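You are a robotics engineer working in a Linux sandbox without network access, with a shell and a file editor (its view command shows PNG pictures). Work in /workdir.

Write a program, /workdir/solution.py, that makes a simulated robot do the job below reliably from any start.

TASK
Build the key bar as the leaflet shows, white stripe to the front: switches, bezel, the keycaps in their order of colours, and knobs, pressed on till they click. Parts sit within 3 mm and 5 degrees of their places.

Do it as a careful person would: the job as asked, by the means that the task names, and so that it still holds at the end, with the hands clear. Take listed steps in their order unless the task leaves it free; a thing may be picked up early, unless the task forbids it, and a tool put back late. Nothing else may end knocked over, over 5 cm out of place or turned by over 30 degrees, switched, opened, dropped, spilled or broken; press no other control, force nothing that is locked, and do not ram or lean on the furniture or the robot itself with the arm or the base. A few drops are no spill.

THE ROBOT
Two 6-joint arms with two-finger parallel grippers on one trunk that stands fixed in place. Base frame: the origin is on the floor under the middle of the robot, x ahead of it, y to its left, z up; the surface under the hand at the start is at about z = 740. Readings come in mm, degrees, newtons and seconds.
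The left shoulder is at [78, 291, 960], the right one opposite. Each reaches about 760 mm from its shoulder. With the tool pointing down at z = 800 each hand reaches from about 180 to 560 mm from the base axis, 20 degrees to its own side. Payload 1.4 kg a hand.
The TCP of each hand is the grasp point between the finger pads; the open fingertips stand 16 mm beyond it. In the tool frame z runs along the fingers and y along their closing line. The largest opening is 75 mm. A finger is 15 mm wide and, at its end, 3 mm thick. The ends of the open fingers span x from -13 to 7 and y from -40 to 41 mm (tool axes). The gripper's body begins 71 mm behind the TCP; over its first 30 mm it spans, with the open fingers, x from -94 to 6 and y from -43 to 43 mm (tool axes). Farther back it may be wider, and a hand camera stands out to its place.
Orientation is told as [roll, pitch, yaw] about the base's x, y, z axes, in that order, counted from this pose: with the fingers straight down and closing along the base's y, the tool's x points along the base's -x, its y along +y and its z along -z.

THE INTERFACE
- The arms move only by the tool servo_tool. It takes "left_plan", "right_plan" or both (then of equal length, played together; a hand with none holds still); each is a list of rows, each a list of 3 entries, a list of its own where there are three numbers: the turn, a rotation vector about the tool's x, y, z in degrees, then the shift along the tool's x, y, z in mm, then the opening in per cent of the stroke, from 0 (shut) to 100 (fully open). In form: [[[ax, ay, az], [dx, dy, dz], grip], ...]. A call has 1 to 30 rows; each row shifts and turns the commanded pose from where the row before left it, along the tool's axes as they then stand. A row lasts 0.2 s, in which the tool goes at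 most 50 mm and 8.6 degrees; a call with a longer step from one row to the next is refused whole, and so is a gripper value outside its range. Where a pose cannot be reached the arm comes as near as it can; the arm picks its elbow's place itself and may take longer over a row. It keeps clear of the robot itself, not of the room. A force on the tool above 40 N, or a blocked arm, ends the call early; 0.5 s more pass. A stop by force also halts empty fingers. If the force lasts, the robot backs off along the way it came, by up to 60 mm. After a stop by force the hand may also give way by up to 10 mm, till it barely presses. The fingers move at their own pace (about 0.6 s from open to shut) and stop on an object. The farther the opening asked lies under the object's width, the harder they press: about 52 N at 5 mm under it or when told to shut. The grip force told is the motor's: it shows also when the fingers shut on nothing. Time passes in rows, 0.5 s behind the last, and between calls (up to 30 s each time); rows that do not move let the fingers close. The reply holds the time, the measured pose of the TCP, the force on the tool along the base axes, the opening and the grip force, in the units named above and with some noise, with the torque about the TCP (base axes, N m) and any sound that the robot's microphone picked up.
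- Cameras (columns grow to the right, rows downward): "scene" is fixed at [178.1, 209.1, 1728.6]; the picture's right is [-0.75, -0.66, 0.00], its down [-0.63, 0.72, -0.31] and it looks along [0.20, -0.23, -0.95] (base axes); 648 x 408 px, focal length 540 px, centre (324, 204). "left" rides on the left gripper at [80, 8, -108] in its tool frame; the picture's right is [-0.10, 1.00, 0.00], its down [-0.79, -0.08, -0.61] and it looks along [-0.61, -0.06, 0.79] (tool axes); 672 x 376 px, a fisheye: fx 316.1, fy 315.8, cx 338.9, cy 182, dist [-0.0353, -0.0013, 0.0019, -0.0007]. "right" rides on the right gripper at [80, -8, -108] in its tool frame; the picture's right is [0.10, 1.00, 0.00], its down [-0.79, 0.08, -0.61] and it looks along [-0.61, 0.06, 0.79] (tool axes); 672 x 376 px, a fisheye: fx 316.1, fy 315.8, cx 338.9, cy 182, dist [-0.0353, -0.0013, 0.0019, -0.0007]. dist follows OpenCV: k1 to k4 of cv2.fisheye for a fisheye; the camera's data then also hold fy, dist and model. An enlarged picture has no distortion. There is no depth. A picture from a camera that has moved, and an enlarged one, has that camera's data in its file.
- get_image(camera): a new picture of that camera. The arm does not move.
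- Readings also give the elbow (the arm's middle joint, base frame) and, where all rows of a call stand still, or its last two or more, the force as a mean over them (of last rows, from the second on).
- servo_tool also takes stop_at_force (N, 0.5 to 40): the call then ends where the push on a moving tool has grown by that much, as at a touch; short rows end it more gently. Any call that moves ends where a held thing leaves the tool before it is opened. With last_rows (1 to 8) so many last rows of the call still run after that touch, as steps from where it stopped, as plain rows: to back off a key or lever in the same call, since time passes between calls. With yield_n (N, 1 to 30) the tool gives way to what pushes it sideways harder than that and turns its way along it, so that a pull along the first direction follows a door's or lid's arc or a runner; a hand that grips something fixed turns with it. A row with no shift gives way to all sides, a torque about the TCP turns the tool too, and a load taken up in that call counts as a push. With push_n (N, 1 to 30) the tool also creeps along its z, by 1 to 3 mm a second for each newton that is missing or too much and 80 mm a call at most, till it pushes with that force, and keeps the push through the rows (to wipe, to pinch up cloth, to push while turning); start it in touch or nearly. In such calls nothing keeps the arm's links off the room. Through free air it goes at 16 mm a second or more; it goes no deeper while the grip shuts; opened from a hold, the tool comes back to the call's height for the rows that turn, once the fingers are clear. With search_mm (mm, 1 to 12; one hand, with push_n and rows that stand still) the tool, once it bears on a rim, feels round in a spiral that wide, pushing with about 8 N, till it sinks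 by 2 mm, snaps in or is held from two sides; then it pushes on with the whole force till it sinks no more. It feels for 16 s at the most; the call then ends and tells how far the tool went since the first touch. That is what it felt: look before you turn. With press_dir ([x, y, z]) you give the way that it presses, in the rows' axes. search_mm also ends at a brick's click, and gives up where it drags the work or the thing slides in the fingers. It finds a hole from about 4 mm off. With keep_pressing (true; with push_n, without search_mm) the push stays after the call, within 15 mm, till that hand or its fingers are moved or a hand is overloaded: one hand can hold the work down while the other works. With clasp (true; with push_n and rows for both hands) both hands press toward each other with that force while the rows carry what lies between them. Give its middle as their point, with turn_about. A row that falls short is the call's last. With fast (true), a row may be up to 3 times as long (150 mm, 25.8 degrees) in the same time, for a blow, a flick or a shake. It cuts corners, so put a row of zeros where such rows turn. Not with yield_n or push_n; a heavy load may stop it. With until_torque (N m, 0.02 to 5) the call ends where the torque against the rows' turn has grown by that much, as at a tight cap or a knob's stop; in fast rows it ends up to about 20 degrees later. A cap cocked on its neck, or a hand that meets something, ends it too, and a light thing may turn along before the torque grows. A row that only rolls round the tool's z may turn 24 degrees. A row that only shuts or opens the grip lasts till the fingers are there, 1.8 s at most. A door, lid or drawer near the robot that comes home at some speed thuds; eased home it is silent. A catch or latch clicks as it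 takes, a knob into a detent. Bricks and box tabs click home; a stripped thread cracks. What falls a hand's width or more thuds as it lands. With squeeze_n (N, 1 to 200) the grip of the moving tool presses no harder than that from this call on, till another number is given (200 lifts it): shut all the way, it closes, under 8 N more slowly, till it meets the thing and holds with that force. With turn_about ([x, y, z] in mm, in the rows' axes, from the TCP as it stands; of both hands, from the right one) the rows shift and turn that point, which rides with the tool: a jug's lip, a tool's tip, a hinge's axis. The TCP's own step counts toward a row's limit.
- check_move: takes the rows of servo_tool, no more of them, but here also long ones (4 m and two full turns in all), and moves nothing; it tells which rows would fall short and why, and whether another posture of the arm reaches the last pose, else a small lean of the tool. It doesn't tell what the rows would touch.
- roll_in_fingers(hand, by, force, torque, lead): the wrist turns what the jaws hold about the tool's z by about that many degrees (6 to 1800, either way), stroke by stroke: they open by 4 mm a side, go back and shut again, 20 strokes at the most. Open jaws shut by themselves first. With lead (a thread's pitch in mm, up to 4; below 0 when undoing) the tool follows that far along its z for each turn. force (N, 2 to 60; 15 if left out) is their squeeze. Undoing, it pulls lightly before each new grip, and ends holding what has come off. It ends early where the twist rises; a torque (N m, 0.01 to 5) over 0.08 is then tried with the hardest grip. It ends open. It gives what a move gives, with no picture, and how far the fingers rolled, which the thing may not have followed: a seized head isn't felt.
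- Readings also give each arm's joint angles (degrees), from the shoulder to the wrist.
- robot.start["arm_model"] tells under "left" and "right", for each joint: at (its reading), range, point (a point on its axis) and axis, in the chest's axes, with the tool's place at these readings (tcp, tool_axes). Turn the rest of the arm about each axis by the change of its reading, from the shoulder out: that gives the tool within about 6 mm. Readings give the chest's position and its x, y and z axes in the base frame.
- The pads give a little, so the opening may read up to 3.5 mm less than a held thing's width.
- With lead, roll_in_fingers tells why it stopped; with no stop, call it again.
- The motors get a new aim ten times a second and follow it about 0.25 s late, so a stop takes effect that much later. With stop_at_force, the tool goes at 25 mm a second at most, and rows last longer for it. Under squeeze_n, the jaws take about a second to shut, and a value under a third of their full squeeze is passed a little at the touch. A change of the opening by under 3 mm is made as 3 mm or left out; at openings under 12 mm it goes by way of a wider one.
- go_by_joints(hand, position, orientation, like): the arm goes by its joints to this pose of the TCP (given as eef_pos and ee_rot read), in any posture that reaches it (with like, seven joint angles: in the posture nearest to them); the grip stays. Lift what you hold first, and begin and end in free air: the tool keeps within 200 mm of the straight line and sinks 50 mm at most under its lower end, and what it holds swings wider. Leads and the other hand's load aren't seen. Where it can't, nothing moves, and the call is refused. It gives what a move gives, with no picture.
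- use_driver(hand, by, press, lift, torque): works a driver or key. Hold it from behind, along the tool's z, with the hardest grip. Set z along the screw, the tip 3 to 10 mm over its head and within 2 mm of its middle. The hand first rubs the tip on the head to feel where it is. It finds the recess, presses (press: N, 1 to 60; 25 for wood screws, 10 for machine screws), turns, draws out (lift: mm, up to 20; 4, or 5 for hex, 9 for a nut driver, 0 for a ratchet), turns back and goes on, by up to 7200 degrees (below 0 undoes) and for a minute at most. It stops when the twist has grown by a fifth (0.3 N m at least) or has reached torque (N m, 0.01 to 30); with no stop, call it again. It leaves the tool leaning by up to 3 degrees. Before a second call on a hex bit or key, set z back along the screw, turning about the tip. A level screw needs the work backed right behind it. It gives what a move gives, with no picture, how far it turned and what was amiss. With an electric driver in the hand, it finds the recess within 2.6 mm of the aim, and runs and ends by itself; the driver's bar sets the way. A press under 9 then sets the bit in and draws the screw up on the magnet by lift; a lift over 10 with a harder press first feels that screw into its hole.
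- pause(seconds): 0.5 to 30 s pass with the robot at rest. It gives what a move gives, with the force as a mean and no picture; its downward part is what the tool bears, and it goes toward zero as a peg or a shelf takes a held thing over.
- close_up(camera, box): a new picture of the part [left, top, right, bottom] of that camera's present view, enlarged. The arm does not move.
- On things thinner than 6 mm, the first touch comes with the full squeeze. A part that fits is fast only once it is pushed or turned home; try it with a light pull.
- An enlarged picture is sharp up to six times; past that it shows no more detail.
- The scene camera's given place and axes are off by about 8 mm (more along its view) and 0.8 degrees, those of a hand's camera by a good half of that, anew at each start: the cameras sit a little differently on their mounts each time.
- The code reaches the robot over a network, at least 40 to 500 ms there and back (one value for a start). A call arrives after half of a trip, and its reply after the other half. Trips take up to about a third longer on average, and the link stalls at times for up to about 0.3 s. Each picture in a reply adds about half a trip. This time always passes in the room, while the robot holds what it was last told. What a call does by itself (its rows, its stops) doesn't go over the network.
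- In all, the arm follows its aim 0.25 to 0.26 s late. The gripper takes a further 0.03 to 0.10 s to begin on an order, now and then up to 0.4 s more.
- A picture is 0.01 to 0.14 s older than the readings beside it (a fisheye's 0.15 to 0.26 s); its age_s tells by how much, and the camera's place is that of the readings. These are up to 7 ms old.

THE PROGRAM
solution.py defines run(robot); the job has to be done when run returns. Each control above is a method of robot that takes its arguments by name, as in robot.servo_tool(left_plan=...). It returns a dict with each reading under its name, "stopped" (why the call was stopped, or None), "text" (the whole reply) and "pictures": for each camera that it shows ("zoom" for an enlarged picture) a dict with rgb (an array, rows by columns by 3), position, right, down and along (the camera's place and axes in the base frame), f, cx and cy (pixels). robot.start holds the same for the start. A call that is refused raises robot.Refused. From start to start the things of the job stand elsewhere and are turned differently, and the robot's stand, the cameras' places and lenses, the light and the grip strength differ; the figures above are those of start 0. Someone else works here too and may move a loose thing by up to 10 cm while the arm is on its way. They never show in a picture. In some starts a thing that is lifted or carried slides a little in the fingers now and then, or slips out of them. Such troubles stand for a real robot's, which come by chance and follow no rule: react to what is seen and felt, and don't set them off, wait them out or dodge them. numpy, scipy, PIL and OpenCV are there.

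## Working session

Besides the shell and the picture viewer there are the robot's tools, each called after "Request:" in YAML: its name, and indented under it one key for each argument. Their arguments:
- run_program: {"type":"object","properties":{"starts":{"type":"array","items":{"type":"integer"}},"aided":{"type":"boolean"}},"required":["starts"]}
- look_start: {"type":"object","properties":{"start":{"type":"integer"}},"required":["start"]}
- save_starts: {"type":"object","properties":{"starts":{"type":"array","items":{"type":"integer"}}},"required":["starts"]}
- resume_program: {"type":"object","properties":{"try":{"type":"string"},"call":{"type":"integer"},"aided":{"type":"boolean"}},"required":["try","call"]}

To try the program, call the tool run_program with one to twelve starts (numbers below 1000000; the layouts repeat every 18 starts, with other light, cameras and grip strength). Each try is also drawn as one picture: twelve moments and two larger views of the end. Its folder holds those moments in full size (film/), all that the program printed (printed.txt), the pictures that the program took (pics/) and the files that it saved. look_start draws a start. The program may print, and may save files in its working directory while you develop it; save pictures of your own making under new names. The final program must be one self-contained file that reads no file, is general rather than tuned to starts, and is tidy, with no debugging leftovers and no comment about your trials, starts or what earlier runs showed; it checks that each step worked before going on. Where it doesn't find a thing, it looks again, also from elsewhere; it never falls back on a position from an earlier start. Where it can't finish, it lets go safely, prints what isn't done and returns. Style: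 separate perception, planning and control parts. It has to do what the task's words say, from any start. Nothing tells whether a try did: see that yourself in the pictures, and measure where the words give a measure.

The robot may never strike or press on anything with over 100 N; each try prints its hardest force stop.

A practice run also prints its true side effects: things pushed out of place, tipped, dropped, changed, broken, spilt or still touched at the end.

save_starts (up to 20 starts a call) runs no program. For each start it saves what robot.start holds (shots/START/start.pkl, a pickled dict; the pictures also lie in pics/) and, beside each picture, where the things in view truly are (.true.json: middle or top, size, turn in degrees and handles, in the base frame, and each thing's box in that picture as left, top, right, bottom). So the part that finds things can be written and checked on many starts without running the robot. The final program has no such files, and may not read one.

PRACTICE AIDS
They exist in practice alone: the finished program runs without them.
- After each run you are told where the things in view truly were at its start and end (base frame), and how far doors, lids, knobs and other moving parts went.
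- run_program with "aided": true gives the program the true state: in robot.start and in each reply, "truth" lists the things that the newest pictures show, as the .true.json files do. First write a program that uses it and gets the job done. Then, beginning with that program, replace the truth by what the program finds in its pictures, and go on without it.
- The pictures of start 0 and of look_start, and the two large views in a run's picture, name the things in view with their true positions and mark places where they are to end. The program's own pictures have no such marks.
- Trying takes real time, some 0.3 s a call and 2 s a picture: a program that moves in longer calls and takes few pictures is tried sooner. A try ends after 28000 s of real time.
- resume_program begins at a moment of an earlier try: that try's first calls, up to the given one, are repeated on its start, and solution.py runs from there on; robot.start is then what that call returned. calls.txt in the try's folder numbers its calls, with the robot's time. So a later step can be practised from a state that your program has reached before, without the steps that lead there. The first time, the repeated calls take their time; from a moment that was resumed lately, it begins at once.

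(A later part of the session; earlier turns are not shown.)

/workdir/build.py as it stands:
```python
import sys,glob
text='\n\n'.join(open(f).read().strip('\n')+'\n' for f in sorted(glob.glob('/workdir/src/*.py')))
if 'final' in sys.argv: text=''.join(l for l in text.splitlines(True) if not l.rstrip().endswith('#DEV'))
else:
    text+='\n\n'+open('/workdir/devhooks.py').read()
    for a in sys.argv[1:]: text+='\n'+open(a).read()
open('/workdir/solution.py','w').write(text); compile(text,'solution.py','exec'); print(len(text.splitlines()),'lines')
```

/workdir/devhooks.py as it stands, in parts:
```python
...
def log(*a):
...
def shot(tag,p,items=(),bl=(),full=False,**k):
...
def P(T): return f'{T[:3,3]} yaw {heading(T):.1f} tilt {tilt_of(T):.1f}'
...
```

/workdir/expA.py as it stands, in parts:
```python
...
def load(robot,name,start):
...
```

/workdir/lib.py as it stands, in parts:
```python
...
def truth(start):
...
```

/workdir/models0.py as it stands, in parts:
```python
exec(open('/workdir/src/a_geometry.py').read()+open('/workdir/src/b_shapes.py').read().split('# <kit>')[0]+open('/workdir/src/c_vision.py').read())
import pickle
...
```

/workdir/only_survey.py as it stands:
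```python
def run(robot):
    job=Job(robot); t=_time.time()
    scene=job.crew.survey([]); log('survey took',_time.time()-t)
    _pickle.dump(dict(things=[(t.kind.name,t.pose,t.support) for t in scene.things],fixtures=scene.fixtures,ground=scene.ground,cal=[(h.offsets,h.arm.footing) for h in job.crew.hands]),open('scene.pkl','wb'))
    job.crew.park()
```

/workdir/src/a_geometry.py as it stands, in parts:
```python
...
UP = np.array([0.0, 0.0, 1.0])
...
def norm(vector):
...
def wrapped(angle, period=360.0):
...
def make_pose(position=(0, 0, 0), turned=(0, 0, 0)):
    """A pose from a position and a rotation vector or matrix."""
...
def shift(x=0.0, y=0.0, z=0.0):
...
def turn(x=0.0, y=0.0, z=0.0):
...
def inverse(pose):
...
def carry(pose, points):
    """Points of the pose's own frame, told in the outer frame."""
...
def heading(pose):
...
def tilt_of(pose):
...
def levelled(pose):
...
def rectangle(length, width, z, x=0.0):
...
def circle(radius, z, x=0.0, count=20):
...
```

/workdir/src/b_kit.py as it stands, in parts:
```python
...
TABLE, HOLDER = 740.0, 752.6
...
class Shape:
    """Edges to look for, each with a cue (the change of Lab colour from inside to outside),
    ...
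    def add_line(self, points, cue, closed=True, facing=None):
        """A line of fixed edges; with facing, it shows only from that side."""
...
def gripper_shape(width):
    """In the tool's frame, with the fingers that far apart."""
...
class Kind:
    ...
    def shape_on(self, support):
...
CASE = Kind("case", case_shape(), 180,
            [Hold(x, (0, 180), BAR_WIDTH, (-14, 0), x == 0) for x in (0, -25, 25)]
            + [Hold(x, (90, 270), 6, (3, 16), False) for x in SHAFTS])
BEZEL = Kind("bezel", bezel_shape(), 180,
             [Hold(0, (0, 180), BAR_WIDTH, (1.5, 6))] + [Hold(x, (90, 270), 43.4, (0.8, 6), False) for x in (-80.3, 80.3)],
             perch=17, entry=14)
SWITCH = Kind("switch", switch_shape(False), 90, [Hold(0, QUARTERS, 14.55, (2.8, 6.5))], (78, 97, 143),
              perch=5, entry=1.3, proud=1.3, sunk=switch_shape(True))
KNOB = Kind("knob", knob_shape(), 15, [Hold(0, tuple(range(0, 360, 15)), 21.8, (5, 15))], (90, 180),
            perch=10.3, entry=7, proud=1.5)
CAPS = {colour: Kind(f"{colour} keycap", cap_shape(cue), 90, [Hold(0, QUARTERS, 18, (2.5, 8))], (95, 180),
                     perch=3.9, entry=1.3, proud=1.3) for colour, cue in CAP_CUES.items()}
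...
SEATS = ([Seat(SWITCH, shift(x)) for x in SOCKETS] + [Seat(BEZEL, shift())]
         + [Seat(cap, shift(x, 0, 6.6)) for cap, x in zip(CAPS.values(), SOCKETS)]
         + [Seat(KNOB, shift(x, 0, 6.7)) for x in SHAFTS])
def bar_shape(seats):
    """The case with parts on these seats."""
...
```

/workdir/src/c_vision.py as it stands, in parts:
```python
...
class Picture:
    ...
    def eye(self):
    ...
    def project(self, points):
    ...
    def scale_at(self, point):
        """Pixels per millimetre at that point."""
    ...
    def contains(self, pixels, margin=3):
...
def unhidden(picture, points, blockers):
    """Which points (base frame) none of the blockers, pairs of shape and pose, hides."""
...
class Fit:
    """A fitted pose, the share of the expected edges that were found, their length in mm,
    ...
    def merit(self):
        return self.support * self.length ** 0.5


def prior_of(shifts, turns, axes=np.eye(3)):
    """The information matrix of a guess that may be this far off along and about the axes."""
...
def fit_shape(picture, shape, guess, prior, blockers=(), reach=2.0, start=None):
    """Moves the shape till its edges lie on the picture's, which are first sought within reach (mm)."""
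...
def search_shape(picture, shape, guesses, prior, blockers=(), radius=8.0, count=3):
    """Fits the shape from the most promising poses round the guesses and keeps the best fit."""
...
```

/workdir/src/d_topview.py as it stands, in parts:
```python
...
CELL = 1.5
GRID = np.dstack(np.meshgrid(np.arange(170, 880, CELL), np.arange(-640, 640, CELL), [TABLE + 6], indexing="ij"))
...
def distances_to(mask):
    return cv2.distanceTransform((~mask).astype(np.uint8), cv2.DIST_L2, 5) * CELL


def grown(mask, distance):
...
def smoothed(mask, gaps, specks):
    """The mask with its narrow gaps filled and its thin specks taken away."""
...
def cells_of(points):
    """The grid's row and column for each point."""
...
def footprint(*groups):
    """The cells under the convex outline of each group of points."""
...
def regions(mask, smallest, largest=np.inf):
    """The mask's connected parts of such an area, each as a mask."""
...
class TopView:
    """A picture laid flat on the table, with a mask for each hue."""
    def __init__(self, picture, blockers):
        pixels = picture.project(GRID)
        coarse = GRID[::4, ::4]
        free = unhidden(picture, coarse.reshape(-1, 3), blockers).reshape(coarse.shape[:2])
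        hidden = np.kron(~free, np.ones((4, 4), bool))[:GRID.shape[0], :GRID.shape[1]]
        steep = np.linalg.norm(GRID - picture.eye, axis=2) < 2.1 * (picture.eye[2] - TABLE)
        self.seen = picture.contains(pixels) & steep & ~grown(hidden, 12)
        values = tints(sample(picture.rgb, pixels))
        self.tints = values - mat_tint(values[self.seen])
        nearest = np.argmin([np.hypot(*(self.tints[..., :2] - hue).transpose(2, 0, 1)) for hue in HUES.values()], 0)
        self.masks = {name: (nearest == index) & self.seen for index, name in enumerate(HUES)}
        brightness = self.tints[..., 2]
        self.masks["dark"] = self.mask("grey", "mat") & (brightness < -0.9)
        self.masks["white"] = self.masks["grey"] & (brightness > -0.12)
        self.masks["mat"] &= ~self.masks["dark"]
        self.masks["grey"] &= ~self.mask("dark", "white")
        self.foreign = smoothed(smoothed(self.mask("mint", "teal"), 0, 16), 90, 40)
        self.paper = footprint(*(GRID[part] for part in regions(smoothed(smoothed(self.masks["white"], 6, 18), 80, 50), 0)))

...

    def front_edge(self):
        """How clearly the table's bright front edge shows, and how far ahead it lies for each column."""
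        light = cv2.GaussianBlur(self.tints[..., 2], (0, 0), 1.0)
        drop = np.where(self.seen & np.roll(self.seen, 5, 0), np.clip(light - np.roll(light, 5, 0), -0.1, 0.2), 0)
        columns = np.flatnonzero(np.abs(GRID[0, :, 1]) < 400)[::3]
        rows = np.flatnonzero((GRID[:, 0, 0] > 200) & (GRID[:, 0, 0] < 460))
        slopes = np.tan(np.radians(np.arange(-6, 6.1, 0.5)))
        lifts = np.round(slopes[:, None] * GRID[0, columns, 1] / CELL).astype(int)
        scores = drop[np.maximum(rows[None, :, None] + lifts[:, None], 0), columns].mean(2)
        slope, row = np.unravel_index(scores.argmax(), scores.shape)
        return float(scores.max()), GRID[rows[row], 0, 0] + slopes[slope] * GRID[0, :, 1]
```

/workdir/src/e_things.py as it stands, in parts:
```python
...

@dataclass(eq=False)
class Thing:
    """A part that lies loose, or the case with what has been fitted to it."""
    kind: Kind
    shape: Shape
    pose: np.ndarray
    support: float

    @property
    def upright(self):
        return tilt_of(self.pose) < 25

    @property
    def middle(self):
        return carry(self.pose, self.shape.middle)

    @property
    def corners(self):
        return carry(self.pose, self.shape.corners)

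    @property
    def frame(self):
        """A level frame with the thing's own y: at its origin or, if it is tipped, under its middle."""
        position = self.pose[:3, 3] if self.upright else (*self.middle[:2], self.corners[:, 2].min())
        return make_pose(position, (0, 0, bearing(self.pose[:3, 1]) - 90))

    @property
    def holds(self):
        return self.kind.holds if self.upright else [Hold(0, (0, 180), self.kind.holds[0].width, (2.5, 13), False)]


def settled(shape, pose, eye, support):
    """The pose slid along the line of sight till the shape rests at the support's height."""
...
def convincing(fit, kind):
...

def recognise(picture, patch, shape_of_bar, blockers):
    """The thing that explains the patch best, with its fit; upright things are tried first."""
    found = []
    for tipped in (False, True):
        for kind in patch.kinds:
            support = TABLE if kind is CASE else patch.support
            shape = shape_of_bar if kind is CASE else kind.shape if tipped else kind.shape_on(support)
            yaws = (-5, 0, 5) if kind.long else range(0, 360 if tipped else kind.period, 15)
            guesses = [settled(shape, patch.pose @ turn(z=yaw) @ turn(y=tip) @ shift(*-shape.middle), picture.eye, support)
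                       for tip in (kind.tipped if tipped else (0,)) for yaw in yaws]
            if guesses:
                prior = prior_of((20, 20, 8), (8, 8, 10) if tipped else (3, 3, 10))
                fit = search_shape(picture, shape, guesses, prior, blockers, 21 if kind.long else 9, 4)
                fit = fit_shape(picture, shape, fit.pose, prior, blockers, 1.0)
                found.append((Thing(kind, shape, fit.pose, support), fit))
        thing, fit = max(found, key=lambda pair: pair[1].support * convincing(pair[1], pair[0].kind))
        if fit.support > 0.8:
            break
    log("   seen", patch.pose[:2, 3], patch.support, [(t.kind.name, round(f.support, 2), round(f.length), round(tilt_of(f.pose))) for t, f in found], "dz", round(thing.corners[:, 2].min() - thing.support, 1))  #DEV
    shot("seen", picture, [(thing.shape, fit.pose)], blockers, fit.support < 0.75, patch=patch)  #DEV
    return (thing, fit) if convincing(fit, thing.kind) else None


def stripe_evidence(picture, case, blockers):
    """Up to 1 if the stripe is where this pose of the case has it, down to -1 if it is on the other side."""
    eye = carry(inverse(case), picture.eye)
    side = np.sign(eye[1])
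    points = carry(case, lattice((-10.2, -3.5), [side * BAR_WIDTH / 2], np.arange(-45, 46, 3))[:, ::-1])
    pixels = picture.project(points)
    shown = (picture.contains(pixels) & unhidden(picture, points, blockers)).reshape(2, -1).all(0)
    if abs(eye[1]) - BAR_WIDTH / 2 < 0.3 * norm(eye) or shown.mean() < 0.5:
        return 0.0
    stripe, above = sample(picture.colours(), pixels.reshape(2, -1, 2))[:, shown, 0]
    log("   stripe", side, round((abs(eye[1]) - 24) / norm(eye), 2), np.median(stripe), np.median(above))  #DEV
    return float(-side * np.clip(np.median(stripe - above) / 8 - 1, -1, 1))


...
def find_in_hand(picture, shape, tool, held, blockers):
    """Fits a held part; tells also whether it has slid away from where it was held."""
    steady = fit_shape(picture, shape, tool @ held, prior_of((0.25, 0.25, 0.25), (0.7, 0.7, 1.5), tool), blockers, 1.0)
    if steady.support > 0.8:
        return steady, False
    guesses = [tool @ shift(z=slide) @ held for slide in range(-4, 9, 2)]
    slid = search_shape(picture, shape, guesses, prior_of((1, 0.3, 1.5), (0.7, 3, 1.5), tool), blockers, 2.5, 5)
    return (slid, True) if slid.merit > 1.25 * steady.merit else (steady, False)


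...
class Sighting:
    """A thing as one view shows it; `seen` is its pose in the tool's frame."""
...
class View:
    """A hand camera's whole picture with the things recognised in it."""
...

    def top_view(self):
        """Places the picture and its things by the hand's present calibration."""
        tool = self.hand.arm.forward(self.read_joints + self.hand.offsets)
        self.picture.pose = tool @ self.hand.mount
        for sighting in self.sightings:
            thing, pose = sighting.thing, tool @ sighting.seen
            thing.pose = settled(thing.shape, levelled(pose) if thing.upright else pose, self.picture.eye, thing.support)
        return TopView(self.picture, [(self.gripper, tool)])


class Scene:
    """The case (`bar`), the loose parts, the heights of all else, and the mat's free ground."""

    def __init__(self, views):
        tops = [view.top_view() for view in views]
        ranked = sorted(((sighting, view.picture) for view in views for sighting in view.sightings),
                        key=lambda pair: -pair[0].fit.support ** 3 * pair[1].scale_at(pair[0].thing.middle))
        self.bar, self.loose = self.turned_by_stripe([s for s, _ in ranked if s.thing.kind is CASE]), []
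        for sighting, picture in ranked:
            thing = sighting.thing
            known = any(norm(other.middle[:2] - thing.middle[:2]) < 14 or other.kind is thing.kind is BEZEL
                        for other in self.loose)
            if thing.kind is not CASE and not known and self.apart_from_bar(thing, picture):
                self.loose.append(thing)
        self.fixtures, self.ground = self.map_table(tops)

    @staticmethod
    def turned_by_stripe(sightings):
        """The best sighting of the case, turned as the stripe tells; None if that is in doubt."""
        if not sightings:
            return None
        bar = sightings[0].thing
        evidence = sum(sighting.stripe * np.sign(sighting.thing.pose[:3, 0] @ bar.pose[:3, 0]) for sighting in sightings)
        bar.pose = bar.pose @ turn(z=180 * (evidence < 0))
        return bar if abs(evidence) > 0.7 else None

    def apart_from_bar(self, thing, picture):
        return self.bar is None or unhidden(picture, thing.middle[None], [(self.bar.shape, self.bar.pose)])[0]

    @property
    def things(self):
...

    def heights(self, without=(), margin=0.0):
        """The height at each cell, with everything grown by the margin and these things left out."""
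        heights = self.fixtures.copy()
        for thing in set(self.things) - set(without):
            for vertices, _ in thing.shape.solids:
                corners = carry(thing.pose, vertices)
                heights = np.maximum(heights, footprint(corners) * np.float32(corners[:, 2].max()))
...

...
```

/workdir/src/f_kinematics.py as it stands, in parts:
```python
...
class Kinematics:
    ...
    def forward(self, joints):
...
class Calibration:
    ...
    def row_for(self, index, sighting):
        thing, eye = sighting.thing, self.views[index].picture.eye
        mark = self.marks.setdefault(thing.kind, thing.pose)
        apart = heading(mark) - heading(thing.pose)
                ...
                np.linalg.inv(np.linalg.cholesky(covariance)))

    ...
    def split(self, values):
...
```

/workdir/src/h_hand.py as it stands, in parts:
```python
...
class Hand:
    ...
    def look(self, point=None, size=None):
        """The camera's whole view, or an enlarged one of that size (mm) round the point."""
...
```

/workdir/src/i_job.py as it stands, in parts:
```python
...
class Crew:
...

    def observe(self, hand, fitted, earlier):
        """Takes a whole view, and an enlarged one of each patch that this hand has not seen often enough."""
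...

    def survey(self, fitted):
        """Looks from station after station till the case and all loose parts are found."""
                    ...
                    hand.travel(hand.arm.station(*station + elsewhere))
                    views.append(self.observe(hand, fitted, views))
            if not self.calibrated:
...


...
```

```bash
cd /workdir && python3 - <<'EOF'
def sub(p,a,b,n=1):
    s=open(p).read(); assert s.count(a)>=1,(p,a); open(p,'w').write(s.replace(a,b))
sub('src/c_vision.py','''        return self.support * self.length ** 0.5''','''        """The length found, less a share of the length missed."""
        return self.length * (1.3 - 0.3 / max(self.support, 0.01))''')
sub('src/d_topview.py','''    return cv2.distanceTransform((~mask).astype(np.uint8), cv2.DIST_L2, 5) * CELL''','''    return np.minimum(cv2.distanceTransform((~mask).astype(np.uint8), cv2.DIST_L2, 5), 1000) * CELL''')
s=open('src/d_topview.py').read()
a=s.index('        steep = np.linalg'); b=s.index('        values = tints')
s=s[:a]+'''        self.slant = np.linalg.norm(GRID - picture.eye, axis=2) / (picture.eye[2] - TABLE)
        self.seen = picture.contains(pixels) & (self.slant < 2.1) & ~grown(hidden, 12)
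'''+s[b:]
a=s.index('        self.foreign ='); b=s.index('    def front_edge')
s=s[:a]+'''        self.foreign = outward_of(smoothed(smoothed(self.mask("mint", "teal"), 0, 16), 90, 40))
        paper = smoothed(smoothed(self.masks["white"], 6, 18), 80, 50)
        self.paper = footprint(*(GRID[part] for part in regions(paper, 0)))

    def mask(self, *names):
        return np.any([self.masks[name] for name in names], axis=0)

    def patches(self, mask, smallest, largest, kinds):
        """The mask's patches of such an area, but none on the leaflet or on a neighbouring mat."""
        elsewhere, found = self.foreign | grown(self.paper, 15) | (np.abs(GRID[..., 0] - 520) > 290), []
        for inside in regions(mask, smallest, largest):
            centre, size, angle = cv2.minAreaRect(GRID[inside][:, :2].astype(np.float32))
            pose = make_pose((*centre, TABLE + 6), (0, 0, angle + (90 if size[1] > size[0] else 0)))
            pink = max(self.masks["pink"][cells_of(carry(pose, circle(radius, 0)))].mean() for radius in (8, 16))
            if elsewhere[inside].mean() < 0.3:
                found.append(Patch(pose, np.sort(size)[::-1], HOLDER if pink > 0.35 else TABLE, kinds))
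        return found

    def candidates(self, covered, thorough):
        """Patches that could be parts; `covered` tells whether the bezel lies on the case."""
        hues = {CASE: ["brown", "grey", "dark", *CAPS]} if covered else {CASE: ["grey"], BEZEL: ["brown"]}
        found, pale = [], self.mask("white", "dark") | self.masks["grey"] & grown(self.masks["white"], 6)
        for kind, names in hues.items():
            solid = smoothed(smoothed(self.mask(*names), 3, 5), 26, 28)
            found += [patch for patch in self.patches(solid, 6000, 26000, [kind])
                      if 185 < patch.size[0] < 290 and patch.size[1] < 130]
            pale &= ~grown(solid, 3)
        for colour in set(CAPS) - {"white"}:
            found += self.patches(smoothed(self.masks[colour], 3, 7), 120, 1200, [CAPS[colour]])
        near_white = grown(smoothed(self.masks["white"], 0, 3), 14) & (self.slant < 1.55)
        return found + [patch for patch in self.patches(smoothed(pale, 8, 8), 110, 1500, [SWITCH, KNOB, CAPS["white"]])
                        if patch.size[0] < 60 and (thorough or near_white[cells_of(patch.pose[:3, 3])])]

'''+s[b:]
s=s.replace('''@dataclass
class Patch:''','''def outward_of(mask):
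    """The cells that lie beside the mask's or farther from the robot's midline."""
    mask = cv2.dilate(mask.astype(np.uint8), np.ones((121, 9), np.uint8)) > 0
    right, left = np.split(mask, [cells_of((0, 0))[1]], axis=1)
    return np.hstack([np.maximum.accumulate(right[:, ::-1], 1)[:, ::-1], np.maximum.accumulate(left, 1)])


@dataclass
class Patch:''')
open('src/d_topview.py','w').write(s)

s=open('src/e_things.py').read()
a=s.index('def recognise('); b=s.index('def stripe_evidence')
s=s[:a]+'''def try_as(picture, patch, thing, tips, blockers):
    """Fits the thing to the patch, tipped by any of these angles."""
    shape, kind = thing.shape, thing.kind
    yaws = (-5, 0, 5) if kind.long else range(0, 360 if any(tips) else kind.period, 15)
    guesses = [settled(shape, patch.pose @ turn(z=yaw) @ turn(y=tip) @ shift(*-shape.middle), picture.eye, thing.support)
               for tip in tips for yaw in yaws]
    prior = prior_of((20, 20, 8), (8, 8, 10) if any(tips) else (3, 3, 10))
    fit = search_shape(picture, shape, guesses, prior, blockers, 21 if kind.long else 9, 4 if any(tips) else 3)
    return fit_shape(picture, shape, fit.pose, prior, blockers, 1.0) if fit.support > 0.4 else fit


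def recognise(picture, patch, shape_of_bar, blockers):
    """The thing that explains the patch best, with its fit; upright things are tried first."""
    thing, best = None, Fit(patch.pose)
    for kind, tips in [(kind, [0]) for kind in patch.kinds] + [(kind, kind.tipped) for kind in patch.kinds if kind.tipped]:
        if best.support > (0.7 if any(tips) and tilt_of(best.pose) < 7 else 0.85):
            break
        support = TABLE if kind is CASE else patch.support
        shape = shape_of_bar if kind is CASE else kind.shape if any(tips) else kind.shape_on(support)
        trial = Thing(kind, shape, patch.pose, support)
        fit = try_as(picture, patch, trial, tips, blockers)
        if convincing(fit, kind) and fit.merit > best.merit:
            thing, best, trial.pose = trial, fit, fit.pose
    log("   seen", patch.pose[:2, 3], patch.support, patch.kinds[0].name, "->", thing and thing.kind.name, round(best.support, 2), round(best.length), round(tilt_of(best.pose)))  #DEV
    shot("seen", picture, [(thing.shape, best.pose)] if thing else [(Shape().add_line(rectangle(*patch.size, 0), UP), patch.pose)], blockers, best.support < 0.7, patch=patch)  #DEV
    return thing and (thing, best)


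'''+s[b:]
a=s.index('    def top_view(self)'); b=s.index('    @staticmethod\n    def turned_by')
s=s[:a]+'''    def top_view(self):
        """Places the picture and its things by the hand's present calibration."""
        tool = self.hand.arm.forward(self.read_joints + self.hand.offsets)
        self.picture.pose = tool @ self.hand.mount
        for sighting in self.sightings:
            sighting.thing.pose = tool @ sighting.seen
        return TopView(self.picture, [(self.gripper, tool)])


class Scene:
    """The case (`bar`), the loose parts, the heights of all else, and the mat's free ground."""

    def __init__(self, views):
        tops = [view.top_view() for view in views]
        seen, mat, pink, paper, foreign = np.any(
            [(top.seen, top.masks["mat"], top.masks["pink"], top.paper, top.foreign) for top in tops], 0)
        holders = footprint(*(GRID[part] for part in regions(smoothed(smoothed(pink & ~mat, 0, 6), 34, 20), 1000)))
        ranked = sorted(((sighting, view.picture) for view in views for sighting in view.sightings),
                        key=lambda pair: -pair[0].fit.support ** 3 * pair[1].scale_at(pair[0].thing.middle))
        for sighting, picture in ranked:
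            self.put_down(sighting.thing, picture.eye, holders)
        self.bar, self.loose = self.turned_by_stripe([s for s, _ in ranked if s.thing.kind is CASE]), []
        for sighting, picture in ranked:
            if self.is_new(sighting.thing, picture) and not (foreign | paper)[cells_of(sighting.thing.middle)]:
                self.loose.append(sighting.thing)
        holders |= footprint(*(thing.corners for thing in self.loose if thing.kind is BEZEL and thing.support == HOLDER))
        explained = grown(footprint(*(thing.corners for thing in self.things)) | holders, 20)
        unknown = smoothed(seen & ~mat & ~explained, 0, 10)
        self.fixtures = np.select([paper, unknown, holders],
                                  [TABLE + 15 + 2 * distances_to(~paper), TABLE + 18, HOLDER - 0.6], TABLE).astype(np.float32)
        self.ground = smoothed(seen, 30, 0) & ~grown(foreign, 10) & (GRID[..., 0] > self.front_edge(tops) + 5)

    @staticmethod
    def put_down(thing, eye, holders):
        """Moves a sighted thing along the line of sight onto the table or the holder that it lies on."""
        if not thing.kind.long:
            on_table = settled(thing.kind.shape, thing.pose, eye, TABLE)
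            thing.support = HOLDER if holders[cells_of(carry(on_table, thing.kind.shape.middle))] else TABLE
            thing.shape = thing.kind.shape_on(thing.support) if thing.upright else thing.kind.shape
        thing.pose = thing.resting_pose(eye)

'''+s[b:]
a=s.index('    def apart_from_bar'); b=s.index('    def heights(')
s=s[:a]+'''    def is_new(self, thing, picture):
        """Whether this is a loose part that has not been listed yet."""
        listed = any(norm(other.middle[:2] - thing.middle[:2]) < 15 or other.kind is thing.kind not in (SWITCH, KNOB)
                     for other in self.loose)
        on_bar = self.bar and not unhidden(picture, thing.middle[None], [(self.bar.shape, self.bar.pose)])[0]
        return not (thing.kind is CASE or listed or on_bar)

    @property
    def things(self):
        return self.loose + ([self.bar] if self.bar else [])

    def front_edge(self, tops):
        """Where the table begins; if that does not show clearly, at the nearest of the things."""
        clearness, edge = max((top.front_edge() for top in tops), key=lambda found: found[0])
        corners = np.vstack([thing.corners for thing in self.things] + [GRID[-1, 0]])
        log("   edge", round(clearness, 2), np.mean(edge))  #DEV
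        if clearness < 0.05 or (corners[:, 0] < edge[cells_of(corners)[1]] - 10).any():
            return corners[:, 0].min()
        return edge

'''+s[b:]
s=s.replace('''    @property
    def holds(self):''','''    def resting_pose(self, eye):
        """The pose in which it looks the same from the eye and rests on its support."""
        return settled(self.shape, levelled(self.pose) if self.upright else self.pose, eye, self.support)

    @property
    def holds(self):''')
s=s.replace("slid.merit > 1.25 * steady.merit","slid.merit > 1.3 * steady.merit + 3")
open('src/e_things.py','w').write(s)
sub('src/f_kinematics.py','self.marks.setdefault(thing.kind, thing.pose)','self.marks.setdefault(thing.kind, thing.resting_pose(eye))')

s=open('src/i_job.py').read()
a=s.index('    def observe('); b=s.index('    def survey(')
s=s[:a]+'''    def worth_a_look(self, hand, patch, wanted, views):
        """Whether the patch could be a wanted thing that has not been sighted often enough."""
        kind = patch.kinds[0]
        sighted = [sighting for view in views if view.hand is hand or self.calibrated for sighting in view.sightings
                   if sighting.thing.kind in patch.kinds and sighting.fit.support > 0.7
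                   and norm(sighting.thing.middle[:2] - patch.pose[:2, 3]) < 20]
        enough = 5 if kind is CASE else 2 if self.calibrated or kind is SWITCH else 3
        return len(sighted) < enough and any(kind in wanted for kind in patch.kinds)

    def observe(self, hand, fitted, views, thorough):
        """Takes a whole view, and recognises its patches in enlarged ones."""
        view = View(hand, hand.read_joints, hand.look(), gripper_shape(hand.width))
        shot("view", view.picture, (), (), True, tool=hand.pose, width=hand.width)  #DEV
        wanted, zooms = [CASE] + [seat.kind for seat in SEATS if seat not in fitted], []
        for patch in TopView(view.picture, hand.blockers).candidates(BEZEL not in wanted, thorough):
            if not self.worth_a_look(hand, patch, wanted, views):
                continue
            outline, long = carry(patch.pose, rectangle(*patch.size + 20, 0)), patch.kinds[0].long
            zoom = next((zoom for zoom in zooms if zoom.contains(zoom.project(outline)).all()), None)
            if zoom is None:
                zoom = hand.look(patch.pose[:3, 3], patch.size[0] + 60 if long else 130)
                zooms += [] if long else [zoom]
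            found = recognise(zoom, patch, bar_shape(fitted), hand.blockers)
            if found:
                thing, fit = found
                stripe = stripe_evidence(zoom, fit.pose, hand.blockers) if thing.kind is CASE else 0.0
                view.sightings.append(Sighting(thing, fit, inverse(hand.pose) @ fit.pose, stripe))
        return view

'''+s[b:]
s=s.replace("views.append(self.observe(hand, fitted, views))","views.append(self.observe(hand, fitted, views, stations is self.ROUNDS[-1]))")
open('src/i_job.py','w').write(s)
EOF
cat > cmp.py <<'EOF'
exec(open('lib.py').read())
for d in sys.argv[1:]:
    s=pickle.load(open(d+'/scene.pkl','rb')); tr=truth(int(d.split('start')[1].strip('/'))); out=[]; used=set(); E=[]
    for name,T,sup in s['things']:
        c=[(norm(np.array(t['centre'][:2])-T[:2,3]),i) for i,t in enumerate(tr) if name in t['name']]
        e,i=min(c,default=(999,-1)); t=tr[i]; E.append(T[:2,3]-t['centre'][:2])
        bad=e>12 or i in used or abs(tilt_of(T)-t['tilt'])>12 or (name=='case' and abs(wrapped(heading(T)-t['yaw']))>3) or abs(t['foot_top_z'][0]-sup)>7
        if bad: out.append(f'BAD {name} {P(T)} {sup} e={e:.0f}')
        used.add(i)
    E=np.array(E); E=E[np.linalg.norm(E,axis=1)<20]
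    print(d,len(s['things']),'mean',E.mean(0),'sd',E.std(0),out,'MISSING',[(t['name'],t['centre']) for i,t in enumerate(tr) if i not in used and 'holder' not in t['name']])
    os.system(f"grep 'calibration\|took\|edge\|camera' {d}/log.txt | cut -c1-150")
EOF
python3 build.py only_survey.py
```

```text
2006 lines
```

Request:
run_program:
  starts: [5,9]

```text
start 5: the program ran to its end; ended at 78 s after 80 calls; force stops 0; side effects: none; picture: runs/033_start5/film.png
truly, at the start (base frame, mm): key bar case middle [525.0, 18.0, 758.0], turned -107.0 degrees; wooden bezel middle [660.0, 197.0, 756.0], turned -97.0 degrees; key switch middle [479.0, 253.0, 755.0], turned -91.0 degrees; key switch middle [478.0, 217.0, 755.0], turned -91.0 degrees; key switch middle [477.0, 181.0, 755.0], turned -91.0 degrees; key switch middle [517.0, 253.0, 755.0], turned -91.0 degrees; key switch middle [516.0, 217.0, 755.0], turned -91.0 degrees; key switch middle [512.0, 150.0, 748.0], turned 67.0 degrees; red keycap middle [374.0, -76.0, 746.0], turned -100.0 degrees; orange keycap middle [588.0, -198.0, 746.0], turned -96.0 degrees; yellow keycap middle [389.0, -27.0, 746.0], turned -65.0 degrees; green keycap middle [396.0, -136.0, 746.0], turned -65.0 degrees; blue keycap middle [494.0, -128.0, 746.0], turned -116.0 degrees; white keycap middle [530.0, -223.0, 746.0], turned -134.0 degrees; black volume knob middle [637.0, -67.0, 748.0], turned -94.0 degrees; black volume knob middle [576.0, -246.0, 748.0], turned -66.0 degrees
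truly, at the end (base frame, mm): key bar case middle [525.0, 18.0, 758.0], turned -107.0 degrees; wooden bezel middle [660.0, 197.0, 756.0], turned -97.0 degrees; key switch middle [479.0, 253.0, 755.0], turned -91.0 degrees; key switch middle [478.0, 217.0, 755.0], turned -91.0 degrees; key switch middle [477.0, 181.0, 755.0], turned -91.0 degrees; key switch middle [517.0, 253.0, 755.0], turned -91.0 degrees; key switch middle [516.0, 217.0, 755.0], turned -91.0 degrees; key switch middle [512.0, 150.0, 748.0], turned 67.0 degrees; red keycap middle [374.0, -76.0, 746.0], turned -100.0 degrees; orange keycap middle [588.0, -198.0, 746.0], turned -96.0 degrees; yellow keycap middle [389.0, -27.0, 746.0], turned -65.0 degrees; green keycap middle [396.0, -136.0, 746.0], turned -65.0 degrees; blue keycap middle [494.0, -128.0, 746.0], turned -116.0 degrees; white keycap middle [530.0, -223.0, 746.0], turned -134.0 degrees; black volume knob middle [637.0, -67.0, 748.0], turned -94.0 degrees; black volume knob middle [576.0, -246.0, 748.0], turned -66.0 degrees

start 9: the program ran to its end; ended at 96 s after 95 calls; force stops 0; side effects: none; picture: runs/033_start9/film.png
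truly, at the start (base frame, mm): key bar case middle [688.0, -256.0, 758.0], turned 92.0 degrees; wooden bezel middle [737.0, 25.0, 756.0], turned -96.0 degrees; key switch middle [496.0, 60.0, 755.0], turned -82.0 degrees; key switch middle [501.0, 24.0, 755.0], turned -82.0 degrees; key switch middle [473.0, -6.0, 748.0], turned 79.0 degrees; key switch middle [533.0, 65.0, 755.0], turned -82.0 degrees; key switch middle [538.0, 30.0, 755.0], turned -82.0 degrees; key switch middle [543.0, -6.0, 755.0], turned -82.0 degrees; red keycap middle [379.0, -248.0, 746.0], turned -87.0 degrees; orange keycap middle [445.0, -280.0, 746.0], turned -118.0 degrees; yellow keycap middle [482.0, -112.0, 746.0], turned -80.0 degrees; green keycap middle [519.0, -204.0, 746.0], turned 99.0 degrees; blue keycap middle [415.0, -88.0, 746.0], turned -75.0 degrees; white keycap middle [453.0, -217.0, 746.0], turned -67.0 degrees; black volume knob middle [582.0, -230.0, 748.0], turned -125.0 degrees; black volume knob middle [582.0, -294.0, 748.0], turned -63.0 degrees
truly, at the end (base frame, mm): key bar case middle [688.0, -256.0, 758.0], turned 92.0 degrees; wooden bezel middle [737.0, 25.0, 756.0], turned -96.0 degrees; key switch middle [496.0, 60.0, 755.0], turned -82.0 degrees; key switch middle [501.0, 24.0, 755.0], turned -82.0 degrees; key switch middle [473.0, -6.0, 748.0], turned 79.0 degrees; key switch middle [533.0, 65.0, 755.0], turned -82.0 degrees; key switch middle [538.0, 30.0, 755.0], turned -82.0 degrees; key switch middle [543.0, -6.0, 755.0], turned -82.0 degrees; red keycap middle [379.0, -248.0, 746.0], turned -87.0 degrees; orange keycap middle [445.0, -280.0, 746.0], turned -118.0 degrees; yellow keycap middle [482.0, -112.0, 746.0], turned -80.0 degrees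; green keycap middle [519.0, -204.0, 746.0], turned 99.0 degrees; blue keycap middle [415.0, -88.0, 746.0], turned -75.0 degrees; white keycap middle [453.0, -217.0, 746.0], turned -67.0 degrees; black volume knob middle [582.0, -230.0, 748.0], turned -125.0 degrees; black volume knob middle [582.0, -294.0, 748.0], turned -63.0 degrees
```

```bash
cd /workdir && python3 cmp.py runs/033*; grep -h "None\|stripe" runs/033*/log.txt
```

```text
camera left [0.14 0.06 1.97 0.08 0.17 0.18] 0.75
camera right [ 1.33  0.08 -0.81 -0.13  0.18 -0.01] 0.77
calibration left [ 1.13  2.54 -2.43 -1.22  0.08 -3.37 -1.88  3.31  2.64 -0.32 -0.95] 46 [0.85 1.02 0.89 0.94 0.4  0.58]
calibration right [ 0.93  2.68 -1.43  0.37  3.38  2.5   1.76 -3.17  4.56  0.66 -1.16] 46 [0.85 1.02 0.89 0.94 0.4  0.58]
   edge 0.2 348.5
survey took 106.68312430381775
camera left [-6.71  2.05 -1.47 -0.24 -0.48 -0.07] 0.79
camera right [  8.04   1.69 -11.51  -0.15  -0.12  -0.12] 0.78
calibration left [ 0.29  4.23 -4.36  4.7  -1.65  1.53  3.    7.7   2.12 -1.14 -1.4 ] 48 [0.72 1.07 0.81 1.02 0.34 0.68]
calibration right [ 0.54  2.05 -1.1   0.52  1.13  0.27 -2.98 -6.83  4.77  0.2  -0.99] 48 [0.72 1.07 0.81 1.02 0.34 0.68]
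   edge 0.2 336.5043637662321
survey took 149.3023660182953
runs/033_start5 16 mean [ 7.46 -4.41] sd [3.24 1.68] ['BAD switch [532.54 248.88 744.6 ] yaw -92.1 tilt 0.0 740.0 e=16'] MISSING []
runs/033_start9 16 mean [-1.66 -5.85] sd [1.59 1.15] [] MISSING []
   stripe 1.0 0.52 53.70214 32.42848
   stripe 1.0 0.52 57.796394 34.22464
   seen [500.   164.75] 740.0 switch -> None 0.0 0 0
   stripe 1.0 0.39 56.78432 32.4961
   stripe 1.0 0.57 56.43589 29.353779
   seen [509.9 161.3] 740.0 switch -> None 0.0 0 0
   stripe 1.0 0.33 57.21238 35.50045
   seen [354.5  92. ] 740.0 switch -> None 0.0 0 0
   seen [356.   136.25] 740.0 switch -> None 0.0 0 0
   seen [356.75 170.75] 740.0 switch -> None 0.0 0 0
   seen [359.   218.75] 740.0 switch -> None 0.0 0 0
   seen [491.   -21.25] 740.0 switch -> None 0.0 0 0
   seen [799.54   1.48] 740.0 bezel -> None 0.0 0 0
   seen [473.75   3.5 ] 740.0 switch -> None 0.0 0 0
   seen [336.5   16.25] 740.0 switch -> None 0.0 0 0
   seen [338. 197.] 740.0 switch -> None 0.0 0 0
   seen [475.34   2.63] 740.0 switch -> None 0.0 0 0
   stripe 1.0 0.67 36.207203 36.516953
   stripe 1.0 0.6 36.233665 36.31169/workdir/cmp.py:12: SyntaxWarning: invalid escape sequence '\|'
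  os.system(f"grep 'calibration\|took\|edge\|camera' {d}/log.txt | cut -c1-150")
```

```bash
cd /workdir; ls; wc -l src/*; cat build.py devhooks.py lib.py
```

```text
__pycache__
build.py
cmp.py
dev.py
devhooks.py
expA.py
exp_pick.py
fit0.py
kin.py
lib.py
lib_ctx3.py
models0.py
mont.py
only_survey.py
pics
runs
shots
solution.py
src
src_ctx3
st0.pkl
st1.pkl
st2.pkl
st3.pkl
st4.pkl
st5.pkl
st6.pkl
start0
state.pkl
sysid.pkl
t1.py
t10.py
t11.py
t12.py
t13.py
t14.py
t15.py
t16.py
t17.py
t18.py
t19.py
t2.py
t20.py
t3.py
t4.py
t5.py
t6.py
t7.py
t8.py
t9.py
view
  139 src/a_geometry.py
  210 src/b_kit.py
  231 src/c_vision.py
  138 src/d_topview.py
  220 src/e_things.py
  169 src/f_kinematics.py
  244 src/g_planner.py
  186 src/h_hand.py
  408 src/i_job.py
 1945 total
import sys,glob
text='\n\n'.join(open(f).read().strip('\n')+'\n' for f in sorted(glob.glob('/workdir/src/*.py')))
if 'final' in sys.argv: text=''.join(l for l in text.splitlines(True) if not l.rstrip().endswith('#DEV'))
else:
    text+='\n\n'+open('/workdir/devhooks.py').read()
    for a in sys.argv[1:]: text+='\n'+open(a).read()
open('/workdir/solution.py','w').write(text); compile(text,'solution.py','exec'); print(len(text.splitlines()),'lines')
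import pickle as _pickle, time as _time
import numpy as np, cv2
np.set_printoptions(precision=2,suppress=True,linewidth=250)
_log=None; _N=[0]; LOG_TO_STDOUT=False; SHOTS=True
def log(*a):
    global _log
    if LOG_TO_STDOUT: return print(*a)
    if _log is None: _log=open('log.txt','a')
    print(*a,file=_log,flush=True)
def draw(pic,items,bl=()):
    im=pic.rgb[...,::-1].copy()
    for shape,pose in items:
        e=visible_edges(pic,shape,pose,bl,most=250)
        if not len(e): continue
        for p in e.in_picture(pic,pose)[0]: cv2.circle(im,(int(p[0]*16-8),int(p[1]*16-8)),14,(255,0,255),-1,cv2.LINE_AA,4)
    return im
def keep(name,p,**k): _pickle.dump(dict(rgb=p.rgb,f=p.focal,c=p.centre,dist=p.distortion,pose=p.pose,**k),open(name+'.pkl','wb'))
def shot(tag,p,items=(),bl=(),full=False,**k):
    if not SHOTS: return
    _N[0]+=1; name=f'{_N[0]:03d}_{tag}'; log('   >',name)
    cv2.imwrite(name+'.jpg',draw(p,items,bl),[1,85])
    if full:
        if 'patch' in k: q=k['patch']; k['patch']=(q.pose,q.size,q.support,[c.name for c in q.kinds])
        keep(name,p,blockers=[(s.solids,T) for s,T in bl],poses=[T for _,T in items],**k)
def P(T): return f'{T[:3,3]} yaw {heading(T):.1f} tilt {tilt_of(T):.1f}'
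def log_call(name,a,r):
    if name!='servo_tool': return
    side='left' if 'left_plan' in a else 'right'
    extra=[l for l in r['text'].split('\n') if l and not l.startswith(('left_','right_','chest','time_s','left joints allow','right joints allow','stops so far'))]
    log(f"      {r['time_s']:.1f} {side[0]} n{len(a[side+'_plan'])}",np.array(r[side+'_eef_pos']),'F',np.array(r.get(side+'_mean force',r[side+'_force'])).round(0),'w',r[side+'_gripper_width'],extra or '')
def draw_scene(scene):
    h=scene.heights(); im=cv2.applyColorMap(np.clip((h-740)*5,0,255).astype(np.uint8),cv2.COLORMAP_JET); im[(h<741)&scene.ground]=230; im[(h<741)&~scene.ground]=120
    return im[::-1,::-1].copy()
def log_scene(scene):
    for t in scene.things: log('THING',t.kind.name,P(t.pose),t.support)
    if SHOTS:
        _N[0]+=1; cv2.imwrite(f'{_N[0]:03d}_scene.png',draw_scene(scene))
import pickle, sys, time, os, json, glob
exec(open('/workdir/devhooks.py').read())
for _f in sorted(glob.glob('/workdir/src/*.py')):
    exec(compile(open(_f).read(),_f,'exec'))
np.set_printoptions(precision=2,suppress=True,linewidth=170)
def back(name):
    d=pickle.load(open(name+'.pkl','rb')); T=d['pose']
    p=Picture(dict(rgb=d['rgb'],f=d['f'][0],fy=d['f'][1],cx=d['c'][0],cy=d['c'][1],dist=d['dist'],position=T[:3,3],right=T[:3,0],down=T[:3,1],along=T[:3,2])); p.d=d; return p
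def truth(start):
    out=[]
    for f in sorted(glob.glob(f'/workdir/shots/{start%18}/pics/*.true.json')):
        d=json.load(open(f)); d=d if isinstance(d,list) else d['things']
        for t in d:
            if not any(t['name']==o['name'] and t['centre']==o['centre'] for o in out): out.append(t)
    return out
def true_pose(t):
    z=dict(case=760,bezel=753,switch=752,keycap=740,knob=740)[t['name'].split()[-1]]
    return make_pose((*t['centre'][:2],z),(0,0,t['yaw']))
```

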